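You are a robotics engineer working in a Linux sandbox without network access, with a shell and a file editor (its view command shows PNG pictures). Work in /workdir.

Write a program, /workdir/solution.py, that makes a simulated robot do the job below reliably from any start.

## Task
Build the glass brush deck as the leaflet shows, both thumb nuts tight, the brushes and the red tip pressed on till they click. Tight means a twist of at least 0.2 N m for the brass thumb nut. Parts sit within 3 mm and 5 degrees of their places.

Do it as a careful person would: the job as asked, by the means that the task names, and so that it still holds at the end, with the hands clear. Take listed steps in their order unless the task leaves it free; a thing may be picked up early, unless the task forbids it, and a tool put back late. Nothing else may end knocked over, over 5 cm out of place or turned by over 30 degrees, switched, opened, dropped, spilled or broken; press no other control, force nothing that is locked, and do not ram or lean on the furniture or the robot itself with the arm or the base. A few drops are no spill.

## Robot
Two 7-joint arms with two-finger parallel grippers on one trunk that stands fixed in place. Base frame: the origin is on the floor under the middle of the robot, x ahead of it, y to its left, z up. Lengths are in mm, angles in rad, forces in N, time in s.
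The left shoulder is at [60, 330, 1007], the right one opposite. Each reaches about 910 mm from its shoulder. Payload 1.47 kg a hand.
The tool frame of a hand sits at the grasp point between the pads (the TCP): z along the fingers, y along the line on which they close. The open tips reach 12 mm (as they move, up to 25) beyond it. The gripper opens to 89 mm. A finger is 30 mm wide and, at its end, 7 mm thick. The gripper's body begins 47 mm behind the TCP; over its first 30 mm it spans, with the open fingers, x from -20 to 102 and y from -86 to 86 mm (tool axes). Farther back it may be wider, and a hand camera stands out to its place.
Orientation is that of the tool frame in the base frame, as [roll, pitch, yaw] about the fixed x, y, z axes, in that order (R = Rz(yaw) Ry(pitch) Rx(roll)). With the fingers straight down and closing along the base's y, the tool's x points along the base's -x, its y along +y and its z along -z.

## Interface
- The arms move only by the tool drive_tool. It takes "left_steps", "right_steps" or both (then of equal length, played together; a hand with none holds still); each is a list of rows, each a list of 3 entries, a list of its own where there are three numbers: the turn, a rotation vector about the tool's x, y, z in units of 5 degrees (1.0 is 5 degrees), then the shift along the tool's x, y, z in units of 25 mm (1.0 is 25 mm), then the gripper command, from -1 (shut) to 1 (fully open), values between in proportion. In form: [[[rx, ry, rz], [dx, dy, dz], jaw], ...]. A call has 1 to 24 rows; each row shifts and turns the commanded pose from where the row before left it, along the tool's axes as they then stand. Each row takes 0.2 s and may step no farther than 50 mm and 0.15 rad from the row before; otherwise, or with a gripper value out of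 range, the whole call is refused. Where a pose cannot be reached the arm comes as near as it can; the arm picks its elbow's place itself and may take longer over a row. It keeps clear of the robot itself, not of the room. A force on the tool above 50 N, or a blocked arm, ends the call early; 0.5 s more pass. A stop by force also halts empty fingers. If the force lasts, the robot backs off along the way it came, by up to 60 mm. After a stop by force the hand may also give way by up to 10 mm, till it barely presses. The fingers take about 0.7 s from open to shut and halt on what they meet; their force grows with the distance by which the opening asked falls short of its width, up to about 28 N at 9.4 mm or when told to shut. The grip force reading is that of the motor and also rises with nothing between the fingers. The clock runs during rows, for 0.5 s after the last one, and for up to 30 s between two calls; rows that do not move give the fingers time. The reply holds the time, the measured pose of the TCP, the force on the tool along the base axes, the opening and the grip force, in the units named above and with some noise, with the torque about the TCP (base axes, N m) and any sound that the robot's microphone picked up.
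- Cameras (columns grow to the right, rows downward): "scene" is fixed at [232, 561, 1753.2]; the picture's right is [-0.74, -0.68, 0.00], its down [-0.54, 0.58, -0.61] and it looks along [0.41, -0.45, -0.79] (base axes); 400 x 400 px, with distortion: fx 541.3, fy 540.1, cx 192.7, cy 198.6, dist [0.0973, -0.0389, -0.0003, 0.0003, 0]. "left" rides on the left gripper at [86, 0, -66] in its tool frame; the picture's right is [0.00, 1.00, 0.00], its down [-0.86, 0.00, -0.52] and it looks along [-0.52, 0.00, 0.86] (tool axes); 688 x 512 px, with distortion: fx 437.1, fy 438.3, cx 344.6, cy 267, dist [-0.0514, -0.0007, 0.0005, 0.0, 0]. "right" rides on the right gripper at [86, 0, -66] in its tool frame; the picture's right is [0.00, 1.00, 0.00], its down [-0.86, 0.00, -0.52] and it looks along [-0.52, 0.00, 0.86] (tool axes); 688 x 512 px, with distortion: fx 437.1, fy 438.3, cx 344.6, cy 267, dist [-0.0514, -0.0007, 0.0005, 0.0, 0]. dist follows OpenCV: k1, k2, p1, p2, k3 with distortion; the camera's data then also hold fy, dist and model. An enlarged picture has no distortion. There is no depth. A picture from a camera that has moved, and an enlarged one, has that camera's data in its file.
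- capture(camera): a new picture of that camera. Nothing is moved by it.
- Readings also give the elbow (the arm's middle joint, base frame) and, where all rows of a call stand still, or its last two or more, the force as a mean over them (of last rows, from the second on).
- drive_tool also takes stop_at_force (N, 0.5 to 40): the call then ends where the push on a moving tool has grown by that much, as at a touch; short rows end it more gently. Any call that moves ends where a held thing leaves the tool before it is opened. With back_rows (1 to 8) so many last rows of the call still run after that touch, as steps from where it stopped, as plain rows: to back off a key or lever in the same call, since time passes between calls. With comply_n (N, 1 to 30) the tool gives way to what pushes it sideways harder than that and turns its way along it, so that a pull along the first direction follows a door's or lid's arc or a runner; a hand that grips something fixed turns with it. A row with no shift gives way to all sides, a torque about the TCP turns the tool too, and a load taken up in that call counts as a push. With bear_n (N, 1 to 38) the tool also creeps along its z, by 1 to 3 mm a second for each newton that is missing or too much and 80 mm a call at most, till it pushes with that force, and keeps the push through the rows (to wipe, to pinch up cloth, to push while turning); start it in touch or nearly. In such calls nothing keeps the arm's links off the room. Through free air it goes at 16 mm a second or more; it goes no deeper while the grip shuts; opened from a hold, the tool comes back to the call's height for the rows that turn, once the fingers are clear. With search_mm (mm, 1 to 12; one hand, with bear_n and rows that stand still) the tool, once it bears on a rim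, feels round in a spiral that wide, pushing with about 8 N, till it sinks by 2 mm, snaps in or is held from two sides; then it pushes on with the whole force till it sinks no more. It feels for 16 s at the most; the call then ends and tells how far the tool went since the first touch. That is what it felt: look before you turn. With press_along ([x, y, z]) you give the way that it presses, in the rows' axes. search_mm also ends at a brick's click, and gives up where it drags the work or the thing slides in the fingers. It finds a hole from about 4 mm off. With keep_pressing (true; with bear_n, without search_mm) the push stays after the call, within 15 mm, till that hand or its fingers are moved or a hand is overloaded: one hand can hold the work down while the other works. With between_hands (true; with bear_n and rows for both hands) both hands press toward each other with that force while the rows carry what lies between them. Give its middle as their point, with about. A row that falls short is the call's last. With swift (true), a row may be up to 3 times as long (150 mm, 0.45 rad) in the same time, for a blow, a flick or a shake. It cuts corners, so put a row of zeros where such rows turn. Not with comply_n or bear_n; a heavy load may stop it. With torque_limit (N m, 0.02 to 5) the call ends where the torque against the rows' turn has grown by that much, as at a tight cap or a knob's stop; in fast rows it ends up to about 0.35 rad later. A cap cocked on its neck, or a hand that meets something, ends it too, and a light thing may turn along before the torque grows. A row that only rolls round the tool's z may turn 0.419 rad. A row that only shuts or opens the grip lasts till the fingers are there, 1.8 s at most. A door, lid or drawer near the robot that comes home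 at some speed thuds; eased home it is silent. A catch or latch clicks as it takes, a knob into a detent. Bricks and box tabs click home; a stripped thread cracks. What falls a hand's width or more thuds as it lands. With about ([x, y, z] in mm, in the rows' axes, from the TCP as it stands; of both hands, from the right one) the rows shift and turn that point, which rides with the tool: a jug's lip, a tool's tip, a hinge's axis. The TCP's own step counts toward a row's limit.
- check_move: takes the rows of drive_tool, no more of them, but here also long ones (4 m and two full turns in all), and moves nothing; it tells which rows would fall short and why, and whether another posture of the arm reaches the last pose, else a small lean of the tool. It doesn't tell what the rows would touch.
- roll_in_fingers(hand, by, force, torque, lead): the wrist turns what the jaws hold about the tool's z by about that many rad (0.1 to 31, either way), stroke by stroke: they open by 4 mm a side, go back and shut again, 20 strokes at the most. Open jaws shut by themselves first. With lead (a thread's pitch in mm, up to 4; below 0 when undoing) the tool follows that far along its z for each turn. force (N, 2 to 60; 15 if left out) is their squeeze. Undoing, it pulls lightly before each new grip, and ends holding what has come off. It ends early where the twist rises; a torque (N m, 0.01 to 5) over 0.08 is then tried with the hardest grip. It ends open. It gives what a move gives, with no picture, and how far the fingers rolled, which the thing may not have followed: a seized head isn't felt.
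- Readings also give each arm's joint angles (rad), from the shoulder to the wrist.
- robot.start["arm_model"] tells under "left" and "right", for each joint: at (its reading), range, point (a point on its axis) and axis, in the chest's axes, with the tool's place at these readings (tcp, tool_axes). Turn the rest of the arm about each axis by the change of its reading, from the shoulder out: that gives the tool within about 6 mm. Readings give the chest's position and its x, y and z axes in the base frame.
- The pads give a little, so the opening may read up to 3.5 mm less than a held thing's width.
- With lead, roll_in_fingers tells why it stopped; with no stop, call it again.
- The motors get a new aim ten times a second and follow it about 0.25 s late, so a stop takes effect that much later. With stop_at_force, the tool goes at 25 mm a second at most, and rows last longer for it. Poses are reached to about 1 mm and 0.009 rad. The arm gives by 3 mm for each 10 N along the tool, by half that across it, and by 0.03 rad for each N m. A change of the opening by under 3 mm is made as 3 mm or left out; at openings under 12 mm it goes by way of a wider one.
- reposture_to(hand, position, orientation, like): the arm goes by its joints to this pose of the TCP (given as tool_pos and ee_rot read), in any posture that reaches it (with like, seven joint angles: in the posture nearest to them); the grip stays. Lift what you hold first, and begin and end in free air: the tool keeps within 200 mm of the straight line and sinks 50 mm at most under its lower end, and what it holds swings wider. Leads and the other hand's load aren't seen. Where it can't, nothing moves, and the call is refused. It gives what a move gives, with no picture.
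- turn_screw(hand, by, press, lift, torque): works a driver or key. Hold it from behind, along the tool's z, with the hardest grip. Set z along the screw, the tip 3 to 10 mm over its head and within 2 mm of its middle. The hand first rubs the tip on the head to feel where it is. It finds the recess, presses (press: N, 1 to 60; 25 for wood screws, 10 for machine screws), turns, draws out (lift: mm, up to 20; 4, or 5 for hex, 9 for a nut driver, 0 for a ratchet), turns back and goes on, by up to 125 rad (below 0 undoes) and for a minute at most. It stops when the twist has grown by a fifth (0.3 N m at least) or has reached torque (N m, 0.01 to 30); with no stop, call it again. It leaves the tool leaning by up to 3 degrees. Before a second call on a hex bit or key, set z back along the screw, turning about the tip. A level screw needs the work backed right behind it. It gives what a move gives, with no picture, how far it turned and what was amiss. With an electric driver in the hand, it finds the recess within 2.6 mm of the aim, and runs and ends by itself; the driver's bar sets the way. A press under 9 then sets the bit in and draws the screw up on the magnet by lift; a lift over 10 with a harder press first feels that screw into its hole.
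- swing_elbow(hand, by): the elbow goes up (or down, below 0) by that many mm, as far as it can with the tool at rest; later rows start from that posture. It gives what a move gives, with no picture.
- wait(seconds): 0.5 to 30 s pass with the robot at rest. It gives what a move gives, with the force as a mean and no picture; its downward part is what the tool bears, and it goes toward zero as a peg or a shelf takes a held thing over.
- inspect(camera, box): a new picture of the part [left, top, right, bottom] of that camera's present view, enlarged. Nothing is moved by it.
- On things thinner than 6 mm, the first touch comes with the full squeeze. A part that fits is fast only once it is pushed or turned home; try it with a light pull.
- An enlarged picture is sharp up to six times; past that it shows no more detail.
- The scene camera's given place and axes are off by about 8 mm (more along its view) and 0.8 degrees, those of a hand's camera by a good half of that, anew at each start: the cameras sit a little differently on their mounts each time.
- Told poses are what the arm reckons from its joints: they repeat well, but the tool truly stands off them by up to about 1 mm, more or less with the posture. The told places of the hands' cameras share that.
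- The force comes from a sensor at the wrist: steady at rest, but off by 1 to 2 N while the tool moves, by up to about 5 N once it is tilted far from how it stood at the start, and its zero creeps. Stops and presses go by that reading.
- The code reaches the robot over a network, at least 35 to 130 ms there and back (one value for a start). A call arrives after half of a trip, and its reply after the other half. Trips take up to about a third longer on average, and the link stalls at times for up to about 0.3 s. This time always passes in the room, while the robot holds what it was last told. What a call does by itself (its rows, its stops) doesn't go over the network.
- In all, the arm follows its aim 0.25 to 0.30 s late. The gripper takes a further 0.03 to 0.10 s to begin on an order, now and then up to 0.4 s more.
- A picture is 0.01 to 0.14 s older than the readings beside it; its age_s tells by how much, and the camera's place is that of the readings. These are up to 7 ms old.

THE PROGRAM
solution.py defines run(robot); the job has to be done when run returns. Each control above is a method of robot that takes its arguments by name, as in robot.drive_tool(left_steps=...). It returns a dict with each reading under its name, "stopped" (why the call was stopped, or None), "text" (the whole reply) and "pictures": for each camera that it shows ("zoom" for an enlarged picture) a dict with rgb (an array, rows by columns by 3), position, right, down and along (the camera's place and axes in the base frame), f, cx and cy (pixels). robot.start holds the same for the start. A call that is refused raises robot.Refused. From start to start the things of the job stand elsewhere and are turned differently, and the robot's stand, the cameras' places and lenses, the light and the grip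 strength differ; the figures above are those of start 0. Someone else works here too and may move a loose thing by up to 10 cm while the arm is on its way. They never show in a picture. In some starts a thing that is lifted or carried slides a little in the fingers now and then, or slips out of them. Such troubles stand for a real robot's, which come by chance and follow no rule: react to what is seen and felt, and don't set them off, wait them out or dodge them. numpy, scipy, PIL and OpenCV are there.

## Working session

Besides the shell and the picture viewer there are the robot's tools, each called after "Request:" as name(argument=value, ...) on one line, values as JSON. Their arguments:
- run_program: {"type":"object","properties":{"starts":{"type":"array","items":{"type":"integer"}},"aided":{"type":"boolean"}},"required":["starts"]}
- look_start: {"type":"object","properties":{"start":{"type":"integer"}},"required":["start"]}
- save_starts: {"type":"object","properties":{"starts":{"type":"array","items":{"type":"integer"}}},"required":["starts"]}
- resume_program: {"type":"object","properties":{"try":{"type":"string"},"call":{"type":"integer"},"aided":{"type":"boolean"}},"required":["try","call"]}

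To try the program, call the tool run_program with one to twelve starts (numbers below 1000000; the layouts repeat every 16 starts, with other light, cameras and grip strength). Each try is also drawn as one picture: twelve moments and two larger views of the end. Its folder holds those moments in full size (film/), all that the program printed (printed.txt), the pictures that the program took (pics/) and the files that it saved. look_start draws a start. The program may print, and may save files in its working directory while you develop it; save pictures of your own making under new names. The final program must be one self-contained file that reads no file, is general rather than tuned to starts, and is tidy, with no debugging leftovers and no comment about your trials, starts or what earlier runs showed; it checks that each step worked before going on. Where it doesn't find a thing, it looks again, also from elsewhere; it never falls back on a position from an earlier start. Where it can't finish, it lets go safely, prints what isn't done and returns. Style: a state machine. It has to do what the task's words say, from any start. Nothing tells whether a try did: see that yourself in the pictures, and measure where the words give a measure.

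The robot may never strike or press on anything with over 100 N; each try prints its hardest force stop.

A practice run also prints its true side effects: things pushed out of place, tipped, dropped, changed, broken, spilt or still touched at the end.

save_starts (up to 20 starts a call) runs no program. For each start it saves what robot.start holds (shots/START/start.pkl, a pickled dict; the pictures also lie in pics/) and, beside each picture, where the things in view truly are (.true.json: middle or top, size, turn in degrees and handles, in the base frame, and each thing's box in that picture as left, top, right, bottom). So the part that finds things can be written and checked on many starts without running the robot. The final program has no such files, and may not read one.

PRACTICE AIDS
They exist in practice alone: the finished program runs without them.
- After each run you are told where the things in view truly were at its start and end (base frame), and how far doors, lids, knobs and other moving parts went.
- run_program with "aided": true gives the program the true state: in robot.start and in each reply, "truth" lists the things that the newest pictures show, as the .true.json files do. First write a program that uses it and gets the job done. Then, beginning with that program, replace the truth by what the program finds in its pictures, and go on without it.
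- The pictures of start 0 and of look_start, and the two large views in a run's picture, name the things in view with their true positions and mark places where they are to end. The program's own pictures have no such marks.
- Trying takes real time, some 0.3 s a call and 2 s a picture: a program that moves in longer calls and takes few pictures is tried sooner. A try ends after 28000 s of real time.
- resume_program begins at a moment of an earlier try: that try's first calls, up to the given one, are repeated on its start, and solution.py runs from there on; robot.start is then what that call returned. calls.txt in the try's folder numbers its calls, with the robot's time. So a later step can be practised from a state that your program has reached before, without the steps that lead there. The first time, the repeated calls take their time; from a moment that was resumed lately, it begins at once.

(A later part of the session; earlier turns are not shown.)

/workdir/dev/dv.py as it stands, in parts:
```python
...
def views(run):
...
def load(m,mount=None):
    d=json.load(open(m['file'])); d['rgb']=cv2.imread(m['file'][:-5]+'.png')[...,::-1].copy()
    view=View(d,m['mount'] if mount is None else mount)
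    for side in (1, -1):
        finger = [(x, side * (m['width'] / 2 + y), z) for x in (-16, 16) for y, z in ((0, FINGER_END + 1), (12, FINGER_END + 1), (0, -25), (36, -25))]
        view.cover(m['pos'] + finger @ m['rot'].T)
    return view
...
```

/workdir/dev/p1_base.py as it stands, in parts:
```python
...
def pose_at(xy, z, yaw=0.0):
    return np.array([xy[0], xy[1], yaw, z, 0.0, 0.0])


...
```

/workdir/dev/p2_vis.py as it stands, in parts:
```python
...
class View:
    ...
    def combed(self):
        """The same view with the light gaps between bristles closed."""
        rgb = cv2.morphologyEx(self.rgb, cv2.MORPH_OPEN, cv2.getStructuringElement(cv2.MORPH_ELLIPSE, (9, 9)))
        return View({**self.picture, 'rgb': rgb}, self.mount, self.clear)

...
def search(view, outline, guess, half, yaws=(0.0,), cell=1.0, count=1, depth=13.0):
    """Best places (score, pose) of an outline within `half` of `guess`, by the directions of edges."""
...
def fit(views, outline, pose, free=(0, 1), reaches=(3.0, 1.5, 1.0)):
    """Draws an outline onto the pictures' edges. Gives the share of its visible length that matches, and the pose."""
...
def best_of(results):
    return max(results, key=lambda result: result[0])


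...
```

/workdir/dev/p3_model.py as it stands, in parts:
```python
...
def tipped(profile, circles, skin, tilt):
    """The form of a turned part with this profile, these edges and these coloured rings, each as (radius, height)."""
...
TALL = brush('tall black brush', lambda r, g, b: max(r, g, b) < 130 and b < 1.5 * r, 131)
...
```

View /workdir/dev/a.png

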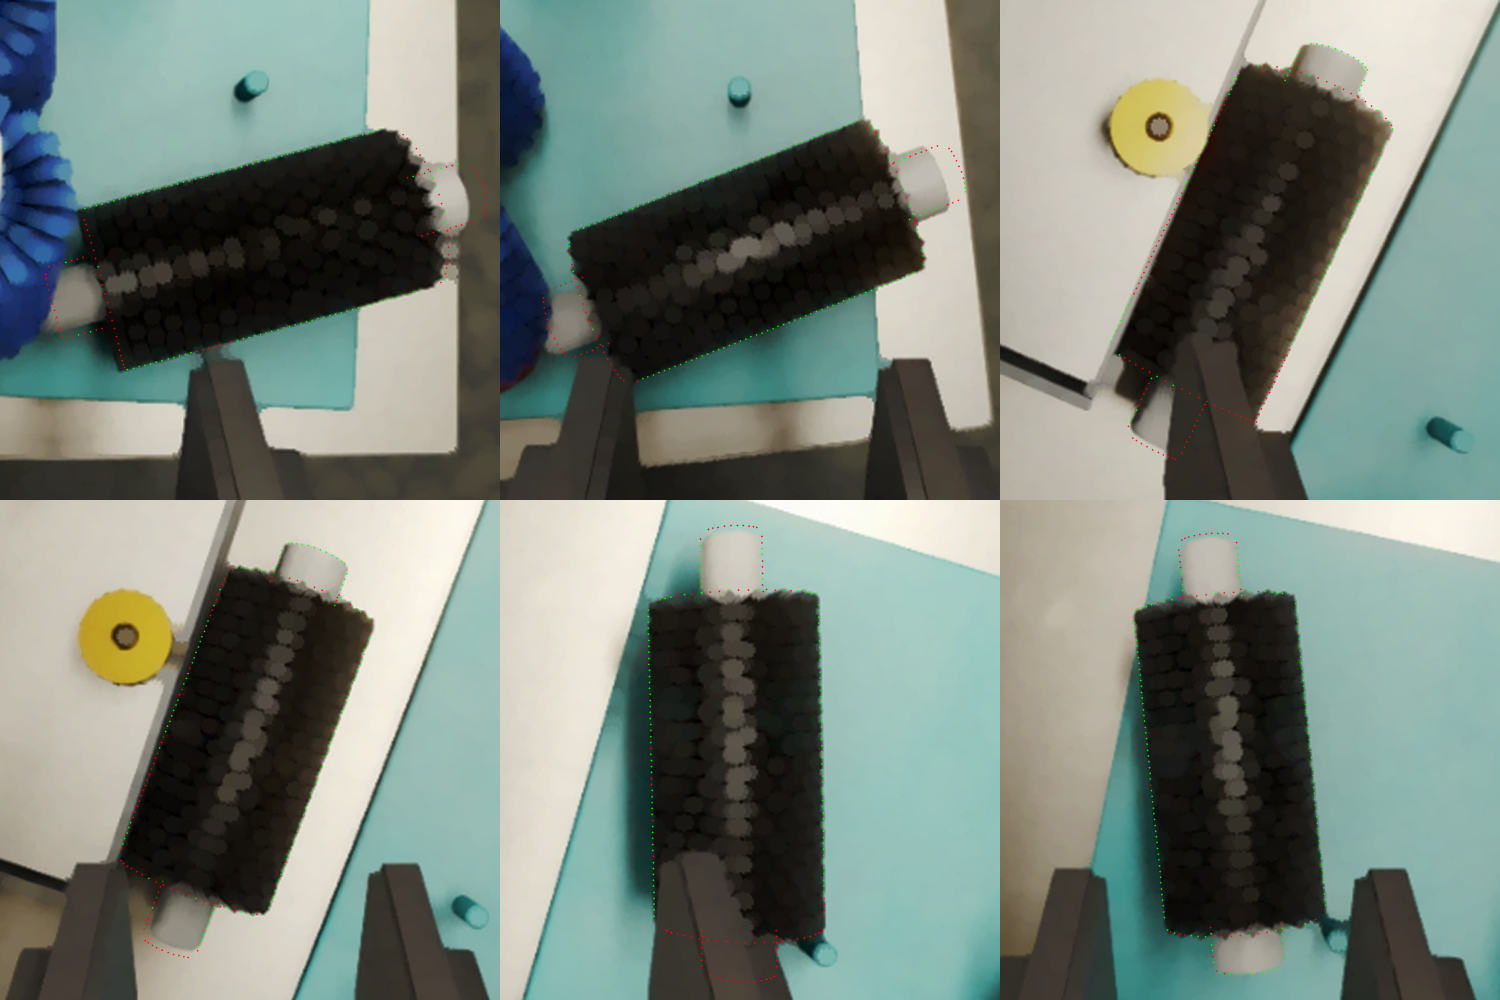

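```bash
cd /workdir/dev; cat > t31.py <<'E'
from dv import *
sets=[]
for run,ns,c,yaw in (('067',(510,512),(592,-391),8.11),('067',(462,464),(680,-132),3.1),('067',(357,359),(786,-224),0.25),('067',(379,381),(679,181),0.2),('065',(357,359),(822,-200),-0.78),('065',(477,479),(649,-136),-3.1)):
    V={m['n']:m for m in views(run)}
    vs=[load(V[n]).combed() for n in ns]
    f=TALL.forms[4]
    hits=[h for rise in (-8,0,8) for h in search(vs[-1],f.outline,pose_at(c,748+rise),25,yaw+np.arange(-.3,.31,.06),1.5,1,np.inf)]
    s,p=best_of([fit(vs,f.outline,q,range(6),(5,3,2,1.2)) for _,q in hits]); print(run,ns,round(s,2),p)
    sets.append([vs,p])
def mk(rf,zf,rb,zt,H,rs,rc):
    prof=[(rf,0),(rf,zf),(rb,zf),(rb,zt),(rs,zt),(rs,H)]
    return tipped(prof,[(rf,0),(rb,zf),(rb,zt),(rc,H)],[(rb,30),(rb,50),(rb,70)],np.pi/2)
d=[11,15,25,109.5,130.5,9,8.5]
for it in range(2):
  for i,opts in ((4,(127,128,129,130,131)),(3,(108,109,110,111,112)),(1,(13,14,15,16,17)),(2,(24.6,25,25.4)),(0,(10.7,11,11.4)),(5,(8.7,9,9.3))):
    res=[]
    for o in opts:
        e=list(d); e[i]=o; g=mk(*e); r=[fit(vs,g.outline,p,range(6),(2.5,1.2)) for vs,p in sets]; res.append((np.mean([x[0] for x in r]),r,e))
    s,r,d=best_of(res); print(i,[round(x[0],3) for x in res],d)
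    for st,x in zip(sets,r): st[1]=x[1]
g=mk(*d)
for vs,p in sets:
    q=p.copy(); q[2]+=np.pi
    print(round(fit(vs,g.outline,p,range(6),(2.5,1.2))[0],2),round(fit(vs,g.outline,q,range(6),(7,3,2,1.2))[0],2),p)
E
python3 t31.py
```

```text
067 (510, 512) 0.72 [ 591.27 -385.33    8.11  748.38   -0.      0.03]
067 (462, 464) 0.64 [ 678.17 -130.76    3.1   742.02   -0.07    0.04]
067 (357, 359) 0.77 [ 785.87 -223.23    0.25  750.14   -0.12   -0.04]
067 (379, 381) 0.78 [678.69 179.21   0.2  748.99  -0.08   0.  ]
065 (357, 359) 0.8 [ 824.48 -199.7    -0.79  747.85   -0.06    0.05]
065 (477, 479) 0.66 [ 648.8  -138.39   -3.16  740.12   -0.13   -0.01]
4 [np.float64(0.724), np.float64(0.723), np.float64(0.759), np.float64(0.735), np.float64(0.728)] [11, 15, 25, 109.5, 129, 9, 8.5]
3 [np.float64(0.736), np.float64(0.755), np.float64(0.749), np.float64(0.725), np.float64(0.737)] [11, 15, 25, 109, 129, 9, 8.5]
1 [np.float64(0.742), np.float64(0.764), np.float64(0.753), np.float64(0.723), np.float64(0.732)] [11, 14, 25, 109, 129, 9, 8.5]
2 [np.float64(0.673), np.float64(0.764), np.float64(0.678)] [11, 14, 25, 109, 129, 9, 8.5]
0 [np.float64(0.766), np.float64(0.765), np.float64(0.747)] [10.7, 14, 25, 109, 129, 9, 8.5]
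5 [np.float64(0.771), np.float64(0.763), np.float64(0.731)] [10.7, 14, 25, 109, 129, 8.7, 8.5]
4 [np.float64(0.72), np.float64(0.738), np.float64(0.773), np.float64(0.748), np.float64(0.734)] [10.7, 14, 25, 109, 129, 8.7, 8.5]
3 [np.float64(0.739), np.float64(0.773), np.float64(0.775), np.float64(0.747), np.float64(0.748)] [10.7, 14, 25, 110, 129, 8.7, 8.5]
1 [np.float64(0.743), np.float64(0.774), np.float64(0.765), np.float64(0.744), np.float64(0.748)] [10.7, 14, 25, 110, 129, 8.7, 8.5]
2 [np.float64(0.697), np.float64(0.774), np.float64(0.675)] [10.7, 14, 25, 110, 129, 8.7, 8.5]
0 [np.float64(0.774), np.float64(0.774), np.float64(0.758)] [10.7, 14, 25, 110, 129, 8.7, 8.5]
5 [np.float64(0.775), np.float64(0.766), np.float64(0.74)] [10.7, 14, 25, 110, 129, 8.7, 8.5]
0.73 0.65 [ 590.61 -386.94    8.11  748.01   -0.04    0.06]
0.67 0.51 [ 679.97 -131.45    3.1   741.06   -0.09   -0.01]
0.84 0.68 [ 784.9  -223.58    0.25  749.88   -0.12   -0.04]
0.83 0.68 [678.18 178.99   0.2  749.28  -0.09  -0.02]
0.83 0.7 [ 823.8  -199.98   -0.79  748.88   -0.08    0.08]
0.74 0.49 [ 649.19 -137.82   -3.16  740.91   -0.11   -0.  ]
```

```bash
cd /workdir/dev && ls && wc -l p*.py && cat p1_base.py
```

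```text
M.pkl
a.png
b.png
build.sh
c.png
d.png
dv.py
ex.sh
kin.py
lg.sh
lib0.py
m1.py
mont.py
old
p1_base.py
p2_vis.py
p3_model.py
p4_job.py
scenes.png
sub.py
t1.py
t10.py
t11.py
t12.py
t13.py
t14.py
t15.py
t16.py
t17.py
t18.py
t19.py
t2.py
t20.py
t21.py
t22.py
t23.py
t24.py
t25.py
t26.py
t27.py
t28.py
t29.py
t3.py
t30.py
t31.py
t4.py
t5.py
t6.py
t7.py
t8.py
t9.py
v0.py
x006.npy
x1.py
x10.py
x11.py
x12.py
x13.py
x14.py
x15.py
x16.py
x17.py
x18.py
x19.py
x2.py
x20.py
x21.py
x22.py
x23.py
x24.py
x25.py
x26.py
x27.py
x3.py
x4.py
x5.py
x6.py
x7.py
x8.py
x9.py
x_common.py
x_dev.py
x_drop.py
x_tmp.py
  258 p1_base.py
  214 p2_vis.py
  130 p3_model.py
  716 p4_job.py
 1318 total
"""Builds the glass brush deck: five wheels, the plate, two nuts, the tall brush, its tip and four short brushes."""
from collections import namedtuple

import cv2
import numpy as np
from scipy.optimize import least_squares
from scipy.sparse.csgraph import shortest_path
from scipy.spatial.transform import Rotation

UP = np.array([0.0, 0.0, 1.0])
SHOULDER = {'left': np.array([60.0, 330.0]), 'right': np.array([60.0, -330.0])}
CAMERA_AT = np.array([86.0, 0.0, -66.0])
LEAN = 0.545  # with the fingers leaning so far, the hand's camera looks straight down
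FINGER_END = 25.0
CORNER = np.array([-15.0, 0.0, FINGER_END])  # the lowest edge of leaning fingers
FULL_OPENING = 89.0
UPRIGHT_REACH, REACH_PER_LEAN, LEANING_REACH = 712.0, 260.0, 820.0
WRIST, WRIST_REACH = 228.0, 675.0  # the wrist lies so far behind the tool, and so far at most from the shoulder
CLEAR_Z = 1005.0  # a tool at this height passes over everything of the kit


class Setback(Exception):
    """A step went wrong in a way that another try may mend."""


# ---------------------------------------------------------------- geometry
# A pose is x, y, yaw, the height of the thing's foot, and its tilt about x and y.

def turn(vector):
    return Rotation.from_rotvec(vector).as_matrix()


def turn_between(a, b):
    """Rotation vector, in the axes of a, that takes a to b."""
    return Rotation.from_matrix(a.T @ b).as_rotvec()


def attitude(heading, lean=LEAN):
    """Tool axes with level jaws, the fingers leaning towards `heading`, the camera on that side."""
    return turn(UP * heading) @ np.diag([1.0, -1.0, -1.0]) @ turn([0.0, lean, 0.0])


def at(xy, z):
    return np.array([xy[0], xy[1], z], float)


def toward(heading):
    return np.array([np.cos(heading), np.sin(heading), 0.0])


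def apart(a, b):
    return float(np.hypot(a[0] - b[0], a[1] - b[1]))


def wrap(angle, period=2 * np.pi):
    return (angle + period / 2) % period - period / 2


def pose_at(xy, z, yaw=0.0):
    return np.array([xy[0], xy[1], yaw, z, 0.0, 0.0])


def axes_of(pose):
    return turn([pose[4], pose[5], 0.0]) @ turn(UP * pose[2])


def pose_from(foot, axes):
    tilt = np.arccos(np.clip(axes[2, 2], -1, 1)) * toward(np.arctan2(axes[1, 2], axes[0, 2]) + np.pi / 2)
    level = turn(-tilt) @ axes
    return np.r_[foot[:2], np.arctan2(level[1, 0], level[0, 0]), foot[2], tilt[:2]]


def tilt_of(pose):
    return float(np.hypot(*pose[4:]))


def placed(pose, points):
    """Points of a thing's own frame in the base frame."""
    return np.asarray(points, float) @ axes_of(pose).T + at(pose, pose[3])


def plain(values):
    return [float(v) for v in values]


def route(start, goal, posts, shoulder, margin=72.0):
    """Corners of a short level way from start to goal that keeps off the posts, or None."""
    ring = np.array([toward(a)[:2] for a in np.arange(12) * np.pi / 6])
    rooms = [min(margin, apart(post, start) - 1, apart(post, goal) - 1) for post in posts]
    corners = [post[:2] + (room + 8) * way for post, room in zip(posts, rooms) for way in ring]
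    nodes = np.array([start[:2], goal[:2]] + [c for c in corners if apart(c, shoulder) < LEANING_REACH])
    legs = nodes[None] - nodes[:, None]
    lengths = np.linalg.norm(legs, axis=2) + 1e-6
    costs = lengths + 20.0
    for post, room in zip(posts, rooms):
        offset = (post[:2] - nodes)[:, None]
        share = np.clip(np.sum(offset * legs, 2) / lengths ** 2, 0, 1)
        costs[np.linalg.norm(offset - share[..., None] * legs, axis=2) < room] = np.inf
    before = shortest_path(costs, indices=1, return_predecessors=True)[1]
    way = [0]
    while way[-1] > 1 or len(way) == 1:
        way.append(before[way[-1]])
    return nodes[way[1:]] if way[-1] == 1 else None


# ---------------------------------------------------------------- the arms

class Hand:
    """One arm with its gripper and camera."""

    def __init__(self, robot, side):
        self.robot, self.side, self.shoulder = robot, side, SHOULDER[side]
        self.mount = np.zeros(6)
        self.opening = FULL_OPENING
        self.aim = np.eye(3)
        self.grip = None
        self.parked = False
        self.sounds = ''
        self.read(robot.start)

    def read(self, reply):
        self.pos = np.array(reply[self.side + '_tool_pos'], float)
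        self.rot = Rotation.from_euler('xyz', reply[self.side + '_ee_rot']).as_matrix()
        self.force = np.array(reply.get(self.side + '_mean force', reply[self.side + '_ft_force']), float)
        self.width = reply[self.side + '_gripper_width']
        self.twist = np.abs(reply[self.side + '_joint angles'])[[2, 4]].max()  # of the upper arm or the forearm
        self.sounds += str(reply.get('heard') or '')
        if np.linalg.norm(turn_between(self.aim, self.rot)) > 0.014:
            self.aim = self.rot
        self.parked = False
        watch(self, reply)  #dev
        return reply.get('stopped')

    def bearing(self, point):
        return float(np.arctan2(point[1] - self.shoulder[1], point[0] - self.shoulder[0]))

    def row(self, shift=(0, 0, 0), spin=(0, 0, 0)):
        jaw = float(np.clip(2 * self.opening / FULL_OPENING - 1, -1, 1))
        return [plain(np.degrees(spin) / 5), plain(np.divide(shift, 25)), jaw]

    def drive(self, rows, **options):
        return self.read(self.robot.drive_tool(**{self.side + '_steps': rows}, **options))

    def go(self, pos, rot=None, step=35.0, **options):
        """Straight move; returns why it stopped, or None."""
        rot = self.aim if rot is None else rot
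        shift, spin = np.asarray(pos, float) - self.pos, turn_between(self.aim, rot)
        count = int(max(1, np.ceil(np.linalg.norm(shift) / step), np.ceil(np.linalg.norm(spin) / 0.13)))
        rows = [self.row((self.aim @ turn(spin * k / count)).T @ shift / count, spin / count) for k in range(count)]
        rows.append(self.row())
        stopped = None
        while rows and not stopped:
            self.aim = rot
            stopped, rows = self.drive(rows[:24], **options), rows[24:]
        return stopped

    def settle(self, pos, point=(0, 0, 0)):
        """Trims the position until a point that rides with the tool is at `pos`."""
        for gain in (1.0, 0.7, 0.7, 0.7):
            error = pos - self.pos - self.rot @ point
            if np.linalg.norm(error[:2]) < 0.5 and abs(error[2]) < 1.2:
                return
            self.go(self.pos + gain * error)
        if apart(pos, self.pos + self.rot @ point) > 2.5:
            raise Setback('the arm falls short')

    def rise(self, z):
        if z > self.pos[2] + 2:
            self.go(at(self.pos, z))

    def reposture(self, pos, rot):
        """Goes to a pose by the joints, with the elbow up."""
        sign = 1 if self.side == 'right' else -1
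        bearing, heading = self.bearing(pos), np.arctan2(rot[0, 1], -rot[1, 1])
        like = [sign * bearing, 0.3, 0.0, 1.9, 0.0, 0.6, sign * wrap(bearing - heading)]
        self.aim = rot
        self.read(self.robot.reposture_to(hand=self.side, position=plain(pos), like=plain(like),
                                          orientation=plain(Rotation.from_matrix(rot).as_euler('xyz'))))

    def swing_towards(self, pos, rot):
        """Goes by the joints to a high pose from which `pos` lies straight ahead."""
        self.rise(CLEAR_Z)
        ahead = toward(self.bearing(pos))
        reach = min(max(apart(pos, self.shoulder) - 40, 470), 540 + WRIST * rot[:, 2] @ ahead)
        self.reposture(at(self.shoulder, CLEAR_Z) + reach * ahead, rot)

    def reaches(self, pos, rot):
        return np.linalg.norm(pos - WRIST * rot[:, 2] - at(self.shoulder, CLEAR_Z)) < WRIST_REACH

    def set_jaws(self, opening):
        self.opening = opening
        self.drive([self.row()] * 3)

    def downward(self):
        """The way to push, in the tool's axes: slanted, because a loaded arm springs outwards."""
        way = self.rot.T @ (-UP - 0.3 * toward(self.bearing(self.pos)))
        return way / np.linalg.norm(way)

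    def press(self, force, **options):
        self.drive([self.row()] * 10, bear_n=force, press_along=plain(self.downward()), **options)

    def ease(self):
        """Takes a push off again; the arm springs by about a millimetre for each newton."""
        for _ in range(5):
            if self.force[2] > 3:
                self.drive([self.row(-self.downward() * min(self.force[2], 25))] + [self.row()] * 3)

    def tug(self):
        """Pulls lightly and tells whether the held thing stays down."""
        height, pull = self.pos[2], max(self.force[2], 0) + 4
        self.drive([self.row(-self.downward() * pull)] + [self.row()] * 3)
        fast = self.pos[2] - height < 1.5
        self.drive([self.row(self.downward() * 4)] + [self.row()] * 3)
        return fast

    def roll(self, by, **options):
        """Turns what is between the jaws; tells whether the twist reached the torque asked for."""
        return 'torque asked for' in str(self.read(self.robot.roll_in_fingers(hand=self.side, by=by, **options)))

    def hold(self, pose):
        """Notes where the held thing sits in the fingers."""
        self.grip = self.rot.T @ (at(pose, pose[3]) - self.pos), self.rot.T @ axes_of(pose)

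    def held(self):
        """The present pose of the held thing."""
        return pose_from(self.pos + self.rot @ self.grip[0], self.rot @ self.grip[1])

    def bring(self, pose, **options):
        """Moves the held thing to a pose."""
        rot = axes_of(pose) @ self.grip[1].T
        return self.go(at(pose, pose[3]) - rot @ self.grip[0], rot, **options)

    @staticmethod
    def viewpoint(target, height, heading):
        """The tool's pose that puts the camera so high over a point."""
        rot = attitude(heading)
        return target + UP * height - rot @ CAMERA_AT, rot

    def shape(self):
        """Points all over the gripper and its camera, in the tool's axes."""
        half = self.opening / 2
        slices = ((25, -15, 15, half, half + 7), (8, -15, 15, half, half + 12), (-10, -15, 15, half, half + 15),
                  (-25, -8, 8, half, half + 32), (-38, -22, 24, 0, half + 48), (-60, -25, 28, 0, half + 48),
                  (-50, 72, 102, 0, 16), (-80, -53, 102, 0, 20), (-100, -33, 33, 0, 55), (-145, -40, 40, 0, 50))
        return np.array([(x, side * y, z) for z, back, front, inner, outer in slices for side in (1, -1)
                         for x in np.linspace(back, front, 2 + (front - back) // 12)
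                         for y in np.linspace(inner, outer, 2 + int(outer - inner) // 12)])

    def look(self):
        view = View(self.robot.capture(camera=self.side)['pictures'][self.side], self.mount)
        for side in (1, -1):
            finger = [(x, side * (self.width / 2 + y), z) for x in (-16, 16)
                      for y, z in ((0, FINGER_END + 1), (12, FINGER_END + 1), (0, -25), (36, -25))]
            view.cover(self.pos + finger @ self.rot.T)
        keep(self, view)  #dev
        return view
```

```bash
cd /workdir/dev && cat p2_vis.py p3_model.py
```

```text
# ---------------------------------------------------------------- seeing

class View:
    """A picture and its camera, whose told place is corrected by `mount` (turn, shift)."""

    def __init__(self, picture, mount, clear=None):
        self.picture = picture
        self.rgb = picture['rgb'].astype(np.float32)
        self.clear = np.ones(self.rgb.shape[:2], np.uint8) if clear is None else clear
        self.clear[:4] = self.clear[-4:] = self.clear[:, :4] = self.clear[:, -4:] = 0
        self.focal = np.array([picture['f'], picture.get('fy', picture['f'])])
        self.centre = np.array([picture['cx'], picture['cy']])
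        self.dist = np.array(picture.get('dist', np.zeros(5)), float)
        self.remount(mount)

    def remount(self, mount):
        told = np.array([self.picture[k] for k in ('right', 'down', 'along')], float).T
        self.mount = mount
        self.pos = np.array(self.picture['position'], float) + told @ mount[3:6]
        self.axes = told @ turn(mount[:3])
        return self

    def combed(self):
        """The same view with the light gaps between bristles closed."""
        rgb = cv2.morphologyEx(self.rgb, cv2.MORPH_OPEN, cv2.getStructuringElement(cv2.MORPH_ELLIPSE, (9, 9)))
        return View({**self.picture, 'rgb': rgb}, self.mount, self.clear)

    def project(self, points):
        local = (np.asarray(points, float) - self.pos) @ self.axes
        depth = np.maximum(local[..., 2], 1.0)
        x, y = np.clip(local[..., 0] / depth, -1.5, 1.5), np.clip(local[..., 1] / depth, -1.5, 1.5)
        k1, k2, p1, p2, k3 = self.dist
        r2 = x * x + y * y
        radial = 1 + r2 * (k1 + r2 * (k2 + r2 * k3))
        bent = np.stack([x * radial + 2 * p1 * x * y + p2 * (r2 + 2 * x * x),
                         y * radial + 2 * p2 * x * y + p1 * (r2 + 2 * y * y)], -1)
        return bent * self.focal + self.centre

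    def cover(self, points):
        """Marks what a solid with these corners hides."""
        cv2.fillConvexPoly(self.clear, cv2.convexHull(np.rint(self.project(points)).astype(np.int32)), 0)

    def shows(self, pixels):
        cells = np.clip(np.rint(pixels).astype(int), 0, np.array(self.clear.shape[::-1]) - 1)
        return self.clear[cells[..., 1], cells[..., 0]] > 0

    def sample(self, pixels):
        grid = np.asarray(pixels, np.float32)
        return cv2.remap(self.rgb, grid[..., 0], grid[..., 1], cv2.INTER_LINEAR, borderMode=cv2.BORDER_REPLICATE)

    def colour(self, points):
        pixels = self.project(points)
        shown = self.shows(pixels)
        return np.median(self.sample(pixels[None])[0, shown if shown.any() else ~shown], 0) + 1.0

    def plan(self, centre, half, z, cell):
        """The picture laid on the level plane at height z: colours, what is in view, and each cell's place."""
        ticks = np.arange(-half, half + cell / 2, cell)
        gx, gy = np.meshgrid(centre[0] + ticks, centre[1] + ticks)
        grid = np.stack([gx, gy, np.full_like(gx, z)], -1)
        pixels = self.project(grid)
        return self.sample(pixels), self.shows(pixels), grid

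    def edges(self, outline, pose, reach):
        """Looks across an outline for its edge: which points are in view, which have one, where, and the way across."""
        points, normals = outline.at(pose)
        pixels = self.project(points)
        along = self.project(points + np.cross(UP, normals) * 0.2) - pixels
        along /= np.linalg.norm(along, axis=1, keepdims=True) + 1e-9
        across = np.stack([-along[:, 1], along[:, 0]], 1)
        across *= np.sign(np.sum(across * (self.project(points + normals * 0.2) - pixels), 1))[:, None]
        span = max(2.0, reach * self.focal[0] / np.linalg.norm(points - self.pos, axis=1).mean())
        steps = np.arange(-np.ceil(span) - 2, np.ceil(span) + 2.1, 0.5)
        line = pixels[:, None] + steps[None, :, None] * across[:, None]
        profile = sum(self.sample(line + k * along[:, None]) for k in (-1.0, 0.0, 1.0)) / 3
        profile = cv2.GaussianBlur(profile, (7, 1), 1.2)
        slope = profile[:, 2:] - profile[:, :-2]
        strength = np.linalg.norm(slope, axis=2) / np.sqrt(3)
        strength *= outline.sign[:, None] * slope.sum(2) >= 0
        before, here, after, steps = strength[:, :-2], strength[:, 1:-1], strength[:, 2:], steps[2:-2]
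        peaks = np.where((here >= before) & (here > after) & (np.abs(steps) <= span), here, 0.0)
        best = np.argmax(np.sqrt(peaks) * np.exp(-0.5 * (steps / span) ** 2), 1)
        a, b, c = (v[np.arange(len(best)), best] for v in (before, here, after))
        offset = steps[best] + 0.25 * np.clip((a - c) / np.minimum(a - 2 * b + c, -1e-6), -1, 1)
        seen = self.shows(pixels) & (outline.facing * np.sum(normals * (self.pos - points), 1) >= 0)
        found = seen & (peaks[np.arange(len(best)), best] > 2.5)
        return seen, found, pixels + offset[:, None] * across, across


class Outline:
    """Level edges of a thing, as points with outward normals.

    sign: brighter (+1) or darker (-1) outside. facing: seen only where it faces the camera (+1) or faces away (-1).
    """

    def __init__(self, points, normals, sign=0, facing=0):
        self.points, self.normals = np.asarray(points, float), np.asarray(normals, float)
        self.sign, self.facing = (np.broadcast_to(v, len(self.points)).astype(float) for v in (sign, facing))

    def __add__(self, other):
        return Outline(*(np.concatenate([getattr(self, k), getattr(other, k)])
                         for k in ('points', 'normals', 'sign', 'facing')))

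    def at(self, pose):
        return placed(pose, self.points), self.normals @ axes_of(pose).T


def rings(centres, radius, z, sign=0, count=24, middle=0.0, half=np.pi, facing=0):
    """Circles, or arcs that reach `half` to each side of the direction `middle`."""
    normals = np.array([toward(middle + half * ((2 * k + 1) / count - 1)) for k in range(count)])
    points = np.vstack([at(c, z) + radius * normals for c in centres])
    return Outline(points, np.tile(normals, (len(centres), 1)), sign, facing)


def box(half_x, half_y, z, sign=0, facing=0, centre=(0, 0), sides=range(4), margin=5.0, gap=3.0):
    """A rectangle's sides, counted from +x by quarter turns."""
    points, normals = [], []
    for side in sides:
        out = toward(side * np.pi / 2)
        reach, half = (half_y, half_x) if side % 2 else (half_x, half_y)
        for s in np.linspace(margin - half, half - margin, max(4, int(2 * (half - margin) / gap))):
            points.append(at(centre, z) + reach * out + s * np.cross(UP, out))
            normals.append(out)
    return Outline(points, normals, sign, facing)


def search(view, outline, guess, half, yaws=(0.0,), cell=1.0, count=1, depth=13.0):
    """Best places (score, pose) of an outline within `half` of `guess`, by the directions of edges."""
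    level = np.median(outline.points[:, 2])
    flat = np.abs(outline.points[:, 2] - level) < depth
    level += guess[3]
    stencils = []
    for yaw in yaws:
        points, normals = (v[flat] for v in outline.at(pose_at(guess, guess[3], yaw)))
        rays = points - view.pos
        stencils.append((view.pos + rays * (level - view.pos[2]) / rays[:, 2:] - at(guess, level), normals))
    pad = int(np.ceil(max(np.abs(points).max() for points, _ in stencils) / cell)) + 1
    rgb, shown, grid = view.plan(guess, (int(half / cell) + pad) * cell, level, cell)
    rgb = cv2.GaussianBlur(rgb, (0, 0), 0.9)
    gx, gy = cv2.Sobel(rgb, -1, 1, 0) / 8, cv2.Sobel(rgb, -1, 0, 1) / 8
    energy = (gx * gx + gy * gy).mean(2) + 16.0
    field = np.dstack([(gx * gx - gy * gy).mean(2) / energy, (2 * gx * gy).mean(2) / energy,
                       gx.mean(2) / np.sqrt(energy), gy.mean(2) / np.sqrt(energy)]) * shown[..., None]
    sign, scores = outline.sign[flat], []
    for points, n in stencils:
        weights = np.stack([(n[:, 0] ** 2 - n[:, 1] ** 2) * (sign == 0), 2 * n[:, 0] * n[:, 1] * (sign == 0),
                            n[:, 0] * sign, n[:, 1] * sign], 1) / len(n)
        kernel = np.zeros((2 * pad + 1, 2 * pad + 1, 4), np.float32)
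        cells = np.rint(points[:, :2] / cell).astype(int) + pad
        np.add.at(kernel, (cells[:, 1], cells[:, 0]), weights)
        scores.append(cv2.matchTemplate(field.astype(np.float32), kernel, cv2.TM_CCORR))
    which, score = np.argmax(scores, 0), np.max(scores, 0)
    places = []
    for _ in range(count):
        row, col = np.unravel_index(np.argmax(score), score.shape)
        places.append((float(score[row, col]), pose_at(grid[row + pad, col + pad], guess[3], yaws[which[row, col]])))
        cv2.circle(score, (int(col), int(row)), int(16 / cell), -1.0, -1)
    return places


def gaps(view, outline, pose, edges):
    _, found, pixels, across = edges
    return np.sum((view.project(placed(pose, outline.points[found])) - pixels[found]) * across[found], 1)


def fit(views, outline, pose, free=(0, 1), reaches=(3.0, 1.5, 1.0)):
    """Draws an outline onto the pictures' edges. Gives the share of its visible length that matches, and the pose."""
    unit = np.diag([1.0, 1.0, 0.01, 1.0, 0.02, 0.02])[list(free)]

    def misfits(change):
        return np.concatenate([gaps(view, outline, pose + change @ unit, e) for view, e in zip(views, edges)])

    for reach in reaches:
        edges = [view.edges(outline, pose, reach) for view in views]
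        if min(e[1].sum() for e in edges) < 10:
            return 0.0, pose
        change = least_squares(lambda c: np.r_[misfits(c), 0.05 * c], np.zeros(len(free)),
                               loss='cauchy', f_scale=0.35 * reach + 0.2).x
        pose = pose + change @ unit
    scale = views[0].focal[0] / np.linalg.norm(placed(pose, outline.points).mean(0) - views[0].pos)
    matches = np.sum(np.abs(misfits(np.zeros(len(free)))) < max(0.45 * scale, 0.8))
    return float(matches / sum(max(e[0].sum(), 0.25 * len(outline.points)) for e in edges)), pose


def best_of(results):
    return max(results, key=lambda result: result[0])


def pin_down(view, outline, guess, rises=(0.0,)):
    """Share and exact pose of a large thing near `guess`; its height is free if several `rises` are to be tried."""
    free = (0, 1, 2, 3) if len(rises) > 1 else (0, 1, 2)
    yaws = guess[2] + np.radians(np.arange(-2.4, 2.5, 0.8))
    _, pose = best_of([search(view, outline, pose_at(guess, guess[3] + rise), 7, yaws, 0.8)[0] for rise in rises])
    return best_of([fit([view], outline, start, free, (1.8, 1.2, 1.0)) for start in (pose, guess)])


def solve_mount(views, outline, poses, mount=(0,) * 6):
    """From several views of one thing: the camera's correction, the thing's pose, and each view's share."""
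    unit = np.array([0.002] * 3 + [1.0] * 5 + [0.01])
    state = np.r_[mount, np.median(poses, 0)[:3]] / unit
    edges = [view.edges(outline, pose, 1.2) for view, pose in zip(views, poses)]

    def misfits(x):
        x = x * unit
        return [gaps(v.remount(x[:6]), outline, pose_at(x[6:8], 0, x[8]), e) for v, e in zip(views, edges)]

    for soft in (4.0, 1.0, 0.5):
        state = least_squares(lambda x: np.concatenate(misfits(x) + [0.05 * x[:6]]), state,
                              loss='cauchy', f_scale=soft).x
    shares = [np.sum(np.abs(gap) < 1.2) / max(e[0].sum(), 1) for gap, e in zip(misfits(state), edges)]
    state = state * unit
    return state[:6], pose_at(state[6:8], 0, state[8]), shares


# ---------------------------------------------------------------- the kit
# The case's own x is along its short side. Its outlines carry true heights, those of parts start at the foot.

MIDDLE = [(0.0, 0.0)]
CORNERS = [(42.0, 42.0), (-42.0, 42.0), (42.0, -42.0), (-42.0, -42.0)]
STUDS = [(0.0, -78.0), (0.0, 78.0)]
TABS = [(-66.0, 0.0), (66.0, 0.0)]
TABLE_Z, BOARD_Z, WHEEL_Z, RIM_Z, DECK_Z, BRUSH_Z, STUD_Z, SPINDLE_Z = 740, 748, 758, 778, 781, 784, 797, 808
ALL_YAWS = np.radians(np.arange(-90, 90, 2.0))


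def tab_outline(z):
    left, right = (box(6, 14, z + 19, 1, -1, tab, margin=2, gap=1.5) + box(6, 14, z, 1, 1, tab, margin=2, gap=1.5)
                   for tab in TABS)
    return left + right


RIM = box(81.8, 93.8, RIM_Z - 0.4)
OPEN_CASE = RIM + box(78.2, 90.2, RIM_Z - 0.4, 1) + rings(STUDS, 9.0, RIM_Z, 0, 20)
SHUT_CASE = (RIM + box(78.2, 90.2, RIM_Z - 0.4, 1, sides=(0, 2)) + box(74, 92, DECK_Z, -1, sides=(0, 2))
             + tab_outline(DECK_Z))
BOLTED_CASE = SHUT_CASE + rings(STUDS, 13.1, DECK_Z + 15, 0, 32) + rings(STUDS, 3.8, DECK_Z + 15, 1, 16)

# What the gripper must keep off, as upright cylinders: x, y, radius, top.
CASE_BULK = ([(x, y, 3, RIM_Z) for x, y, _ in box(80, 92, 0, margin=0, gap=10).points]
             + [(*place, 5, SPINDLE_Z) for place in MIDDLE + CORNERS] + [(*place, 9, STUD_Z) for place in STUDS])
PLATE_BULK = ([(x, y, 18, 3) for x in np.linspace(-56, 56, 5) for y in np.linspace(-74, 74, 6)]
              + [(*tab, 14, 22) for tab in TABS])

# A form is how a fallen part looks from above in one attitude. foot, axes: the part's own frame within it.
Form = namedtuple('Form', 'outline patch foot axes yaws')


def tipped(profile, circles, skin, tilt):
    """The form of a turned part with this profile, these edges and these coloured rings, each as (radius, height)."""
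    radii, heights = np.transpose(profile)
    axes = turn([0.0, tilt, 0.0])
    foot = np.array([-np.sin(tilt) * heights[-1] / 2, 0, np.max(radii * np.sin(tilt) - heights * np.cos(tilt))])

    def in_sight(points):
        rays = points[:, None] + np.arange(3, 120, 1.5)[:, None] * axes[2]
        return np.all(np.hypot(rays[..., 0], rays[..., 1]) > np.interp(rays[..., 2], heights, radii, 0, 0) - 0.5, 1)

    def hoops(pairs):
        return [rings(MIDDLE, radius, z, count=int(12 + 2 * radius) if radius > 5 else 48) for radius, z in pairs]

    points = [hoop.points for hoop in hoops(circles)]
    tangents = [np.cross(UP, hoop.normals) for hoop in hoops(circles)]
    for (r0, z0), (r1, z1) in zip(profile, profile[1:]):
        length = np.hypot(r1 - r0, z1 - z0)
        for side in (1, -1) if z1 > z0 + 1 else ():
            way = np.array([0, side * (r1 - r0), z1 - z0]) / length
            points.append((0, side * r0, z0) + np.outer(np.arange(1.2, length - 0.5, 1.8), way))
            tangents.append(np.tile(way, (len(points[-1]), 1)))
    points, normals = np.vstack(points), np.cross(np.vstack(tangents) @ axes.T, UP)
    spread = np.linalg.norm(normals, axis=1)
    keep = in_sight(points) & (spread > 0.45)
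    points, normals = points[keep] @ axes.T + foot, normals[keep] / spread[keep, None]
    offsets = points - points[:, None]
    keep = ~np.any((np.hypot(offsets[..., 0], offsets[..., 1]) < 1.8) & (offsets[..., 2] > 2.4), 1)
    patch = np.vstack([hoop.points for hoop in hoops(skin)])
    yaws = np.arange(0, 2 * np.pi, np.pi / 18) if np.sin(tilt) > 0.01 else (0.0,)
    return Form(Outline(points[keep], normals[keep]), patch[in_sight(patch)] @ axes.T + foot, foot, axes, yaws)


# outline: as seen from above. in_hand: as seen between the jaws. patch: where its colour shows.
# pinch: height of the fingers' lowest edge over the foot. width: what the jaws read on it.
# waist, girth: the height and the width at which it is taken when it has fallen over.
Part = namedtuple('Part', 'name outline in_hand patch colour radius height pinch width profile forms waist girth')


def is_white(r, g, b):
    return r < 1.4 * b and g < 1.3 * r


def wheel(name, colour):
    outline = rings(MIDDLE, 28.6, 7, 1, 48) + rings(MIDDLE, 25.4, 8, -1, 48) + rings(MIDDLE, 4.3, 19, 1, 20)
    profile = [(25.4, 0), (28.6, 1), (28.6, 7), (25.4, 8), (11, 8), (11, 20)]
    circles = [(4.3, 0), (25.4, 0), (28.6, 1), (28.6, 7), (25.4, 8), (11, 20), (4.3, 20)]
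    forms = [tipped(profile, circles, [(18, 0.5), (18, 7.5), (11, 14)], tilt)
             for tilt in (0, 0.35, 0.7, 1.1, np.pi / 2, 2.1, 2.55, np.pi)]
    return Part(name, outline, outline, rings(MIDDLE, 20, 8).points, colour, 29, 20, 10, 22, profile, forms, 4, 57)


def brush(name, colour, height):
    stem = rings(MIDDLE, 8.82, height - 1.5, -1, 40, facing=-1) + rings(MIDDLE, 9, height - 19, -1, 12, facing=1)
    lowest_bristles = rings(MIDDLE, 24.5, 21, 0, 32, 0, 0.9)
    crown = height - 21.5
    profile = [(11, 0), (11, 15), (25, 15), (25, crown), (9, crown), (9, height)]
    forms = [tipped(profile, [(11, 0), (25, 15), (25, crown), (8.5, height - 0.5)],
                    [(24, 30), (24, 60), (18, crown)], tilt) for tilt in (0, 0.5, 0.9, 1.25, np.pi / 2, 1.95)]
    return Part(name, stem, lowest_bristles, rings(MIDDLE, 15, height - 20).points, colour, 26, height, height - 15, 18,
                profile, forms, height / 2 + 10, 49)


NUT_OUTLINE = rings(MIDDLE, 13.1, 15, 0, 32) + rings(MIDDLE, 3.8, 15, 1, 16)
NUT_PROFILE = [(8.5, 0), (8.5, 5), (13.1, 5), (13.1, 15)]
TIP_PROFILE = [(14, 0), (14, 15), (12.5, 19), (9, 22), (3, 23.5)]
NUT_FORMS = [tipped(NUT_PROFILE, [(3.8, 0), (8.5, 0), (13.1, 5), (13.1, 15), (3.8, 15)],
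                    [(11, 5.5), (12.4, 10), (8.5, 14.5)], tilt) for tilt in (0, 0.4, 0.85, np.pi / 2, 2.6, np.pi)]
TIP_FORMS = [tipped(TIP_PROFILE, [(9.5, 0), (13.6, 0), (14, 11)] if tilt else [(14.1, 12)],
                    [(11.5, 0.5), (13.2, 6), (8, 20.5)], tilt) for tilt in (0, np.pi / 2, 2.1, 2.55, np.pi)]
PLATE_OUTLINE = box(74, 92, 3) + rings(MIDDLE + CORNERS, 4.5, 3, 1, 16) + rings(STUDS, 3.5, 3, 1, 12)
PLATE_PATCH = rings(MIDDLE, 19, 3).points
PLATE_FORMS = [Form(Outline(*PLATE_OUTLINE.at(pose), PLATE_OUTLINE.sign), placed(pose, PLATE_PATCH), UP * pose[3],
                    axes_of(pose), np.arange(0, yaws, 0.06))
               for pose, yaws in (((0,) * 6, np.pi), ((0, 0, 0, 33, 0.36, 0), 2 * np.pi), ((0, 0, 0, 26, 0, 0.36), 2 * np.pi))]
ORANGE = wheel('orange wheel', lambda r, g, b: r > 1.6 * b)
WHITE = wheel('white wheel', is_white)
PLATE = Part('deck plate', PLATE_OUTLINE, PLATE_OUTLINE, PLATE_PATCH, is_white, 118, 22, 5, 28, [], PLATE_FORMS, 0, 0)
NUT = Part('thumb nut', NUT_OUTLINE, NUT_OUTLINE, rings(MIDDLE, 8.5, 15).points,
           lambda r, g, b: 0.8 * g < r < 1.8 * g and r > 0.85 * b, 14, 15, 2.5, 26, NUT_PROFILE, NUT_FORMS, 10, 26)
TALL = brush('tall black brush', lambda r, g, b: max(r, g, b) < 130 and b < 1.5 * r, 131)
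SHORT = brush('short blue brush', lambda r, g, b: b > 1.6 * r and b > 1.2 * g, 101)
TIP = Part('red tip', rings(MIDDLE, 14.1, 12, 0, 32),
           rings(MIDDLE, 13.9, 1, 0, 16, 0, 1.0) + rings(MIDDLE, 14.5, 14.5, 0, 16, np.pi, 1.0),
           rings(MIDDLE, 8.5, 18).points, lambda r, g, b: r > 1.8 * g and r > 1.8 * b, 15, 23, 4, 28, TIP_PROFILE, TIP_FORMS, 7, 28)

# place: in the case's frame. entry: the top of what it goes on. seat: where its foot comes to rest.
# finish: the state that makes it fast.
Step = namedtuple('Step', 'part place entry seat finish')
STEPS = ([Step(ORANGE, MIDDLE[0], SPINDLE_Z, WHEEL_Z, 'release')]
         + [Step(WHITE, place, SPINDLE_Z, WHEEL_Z, 'release') for place in CORNERS]
         + [Step(PLATE, MIDDLE[0], SPINDLE_Z, RIM_Z, 'release')]
         + [Step(NUT, place, STUD_Z, DECK_Z + 7, 'release') for place in STUDS]
         + [Step(TALL, MIDDLE[0], SPINDLE_Z, BRUSH_Z, 'click')]
         + [Step(TIP, MIDDLE[0], BRUSH_Z + TALL.height, BRUSH_Z + TALL.height - 11, 'click')]
         + [Step(SHORT, place, SPINDLE_Z, BRUSH_Z, 'click') for place in CORNERS])
```

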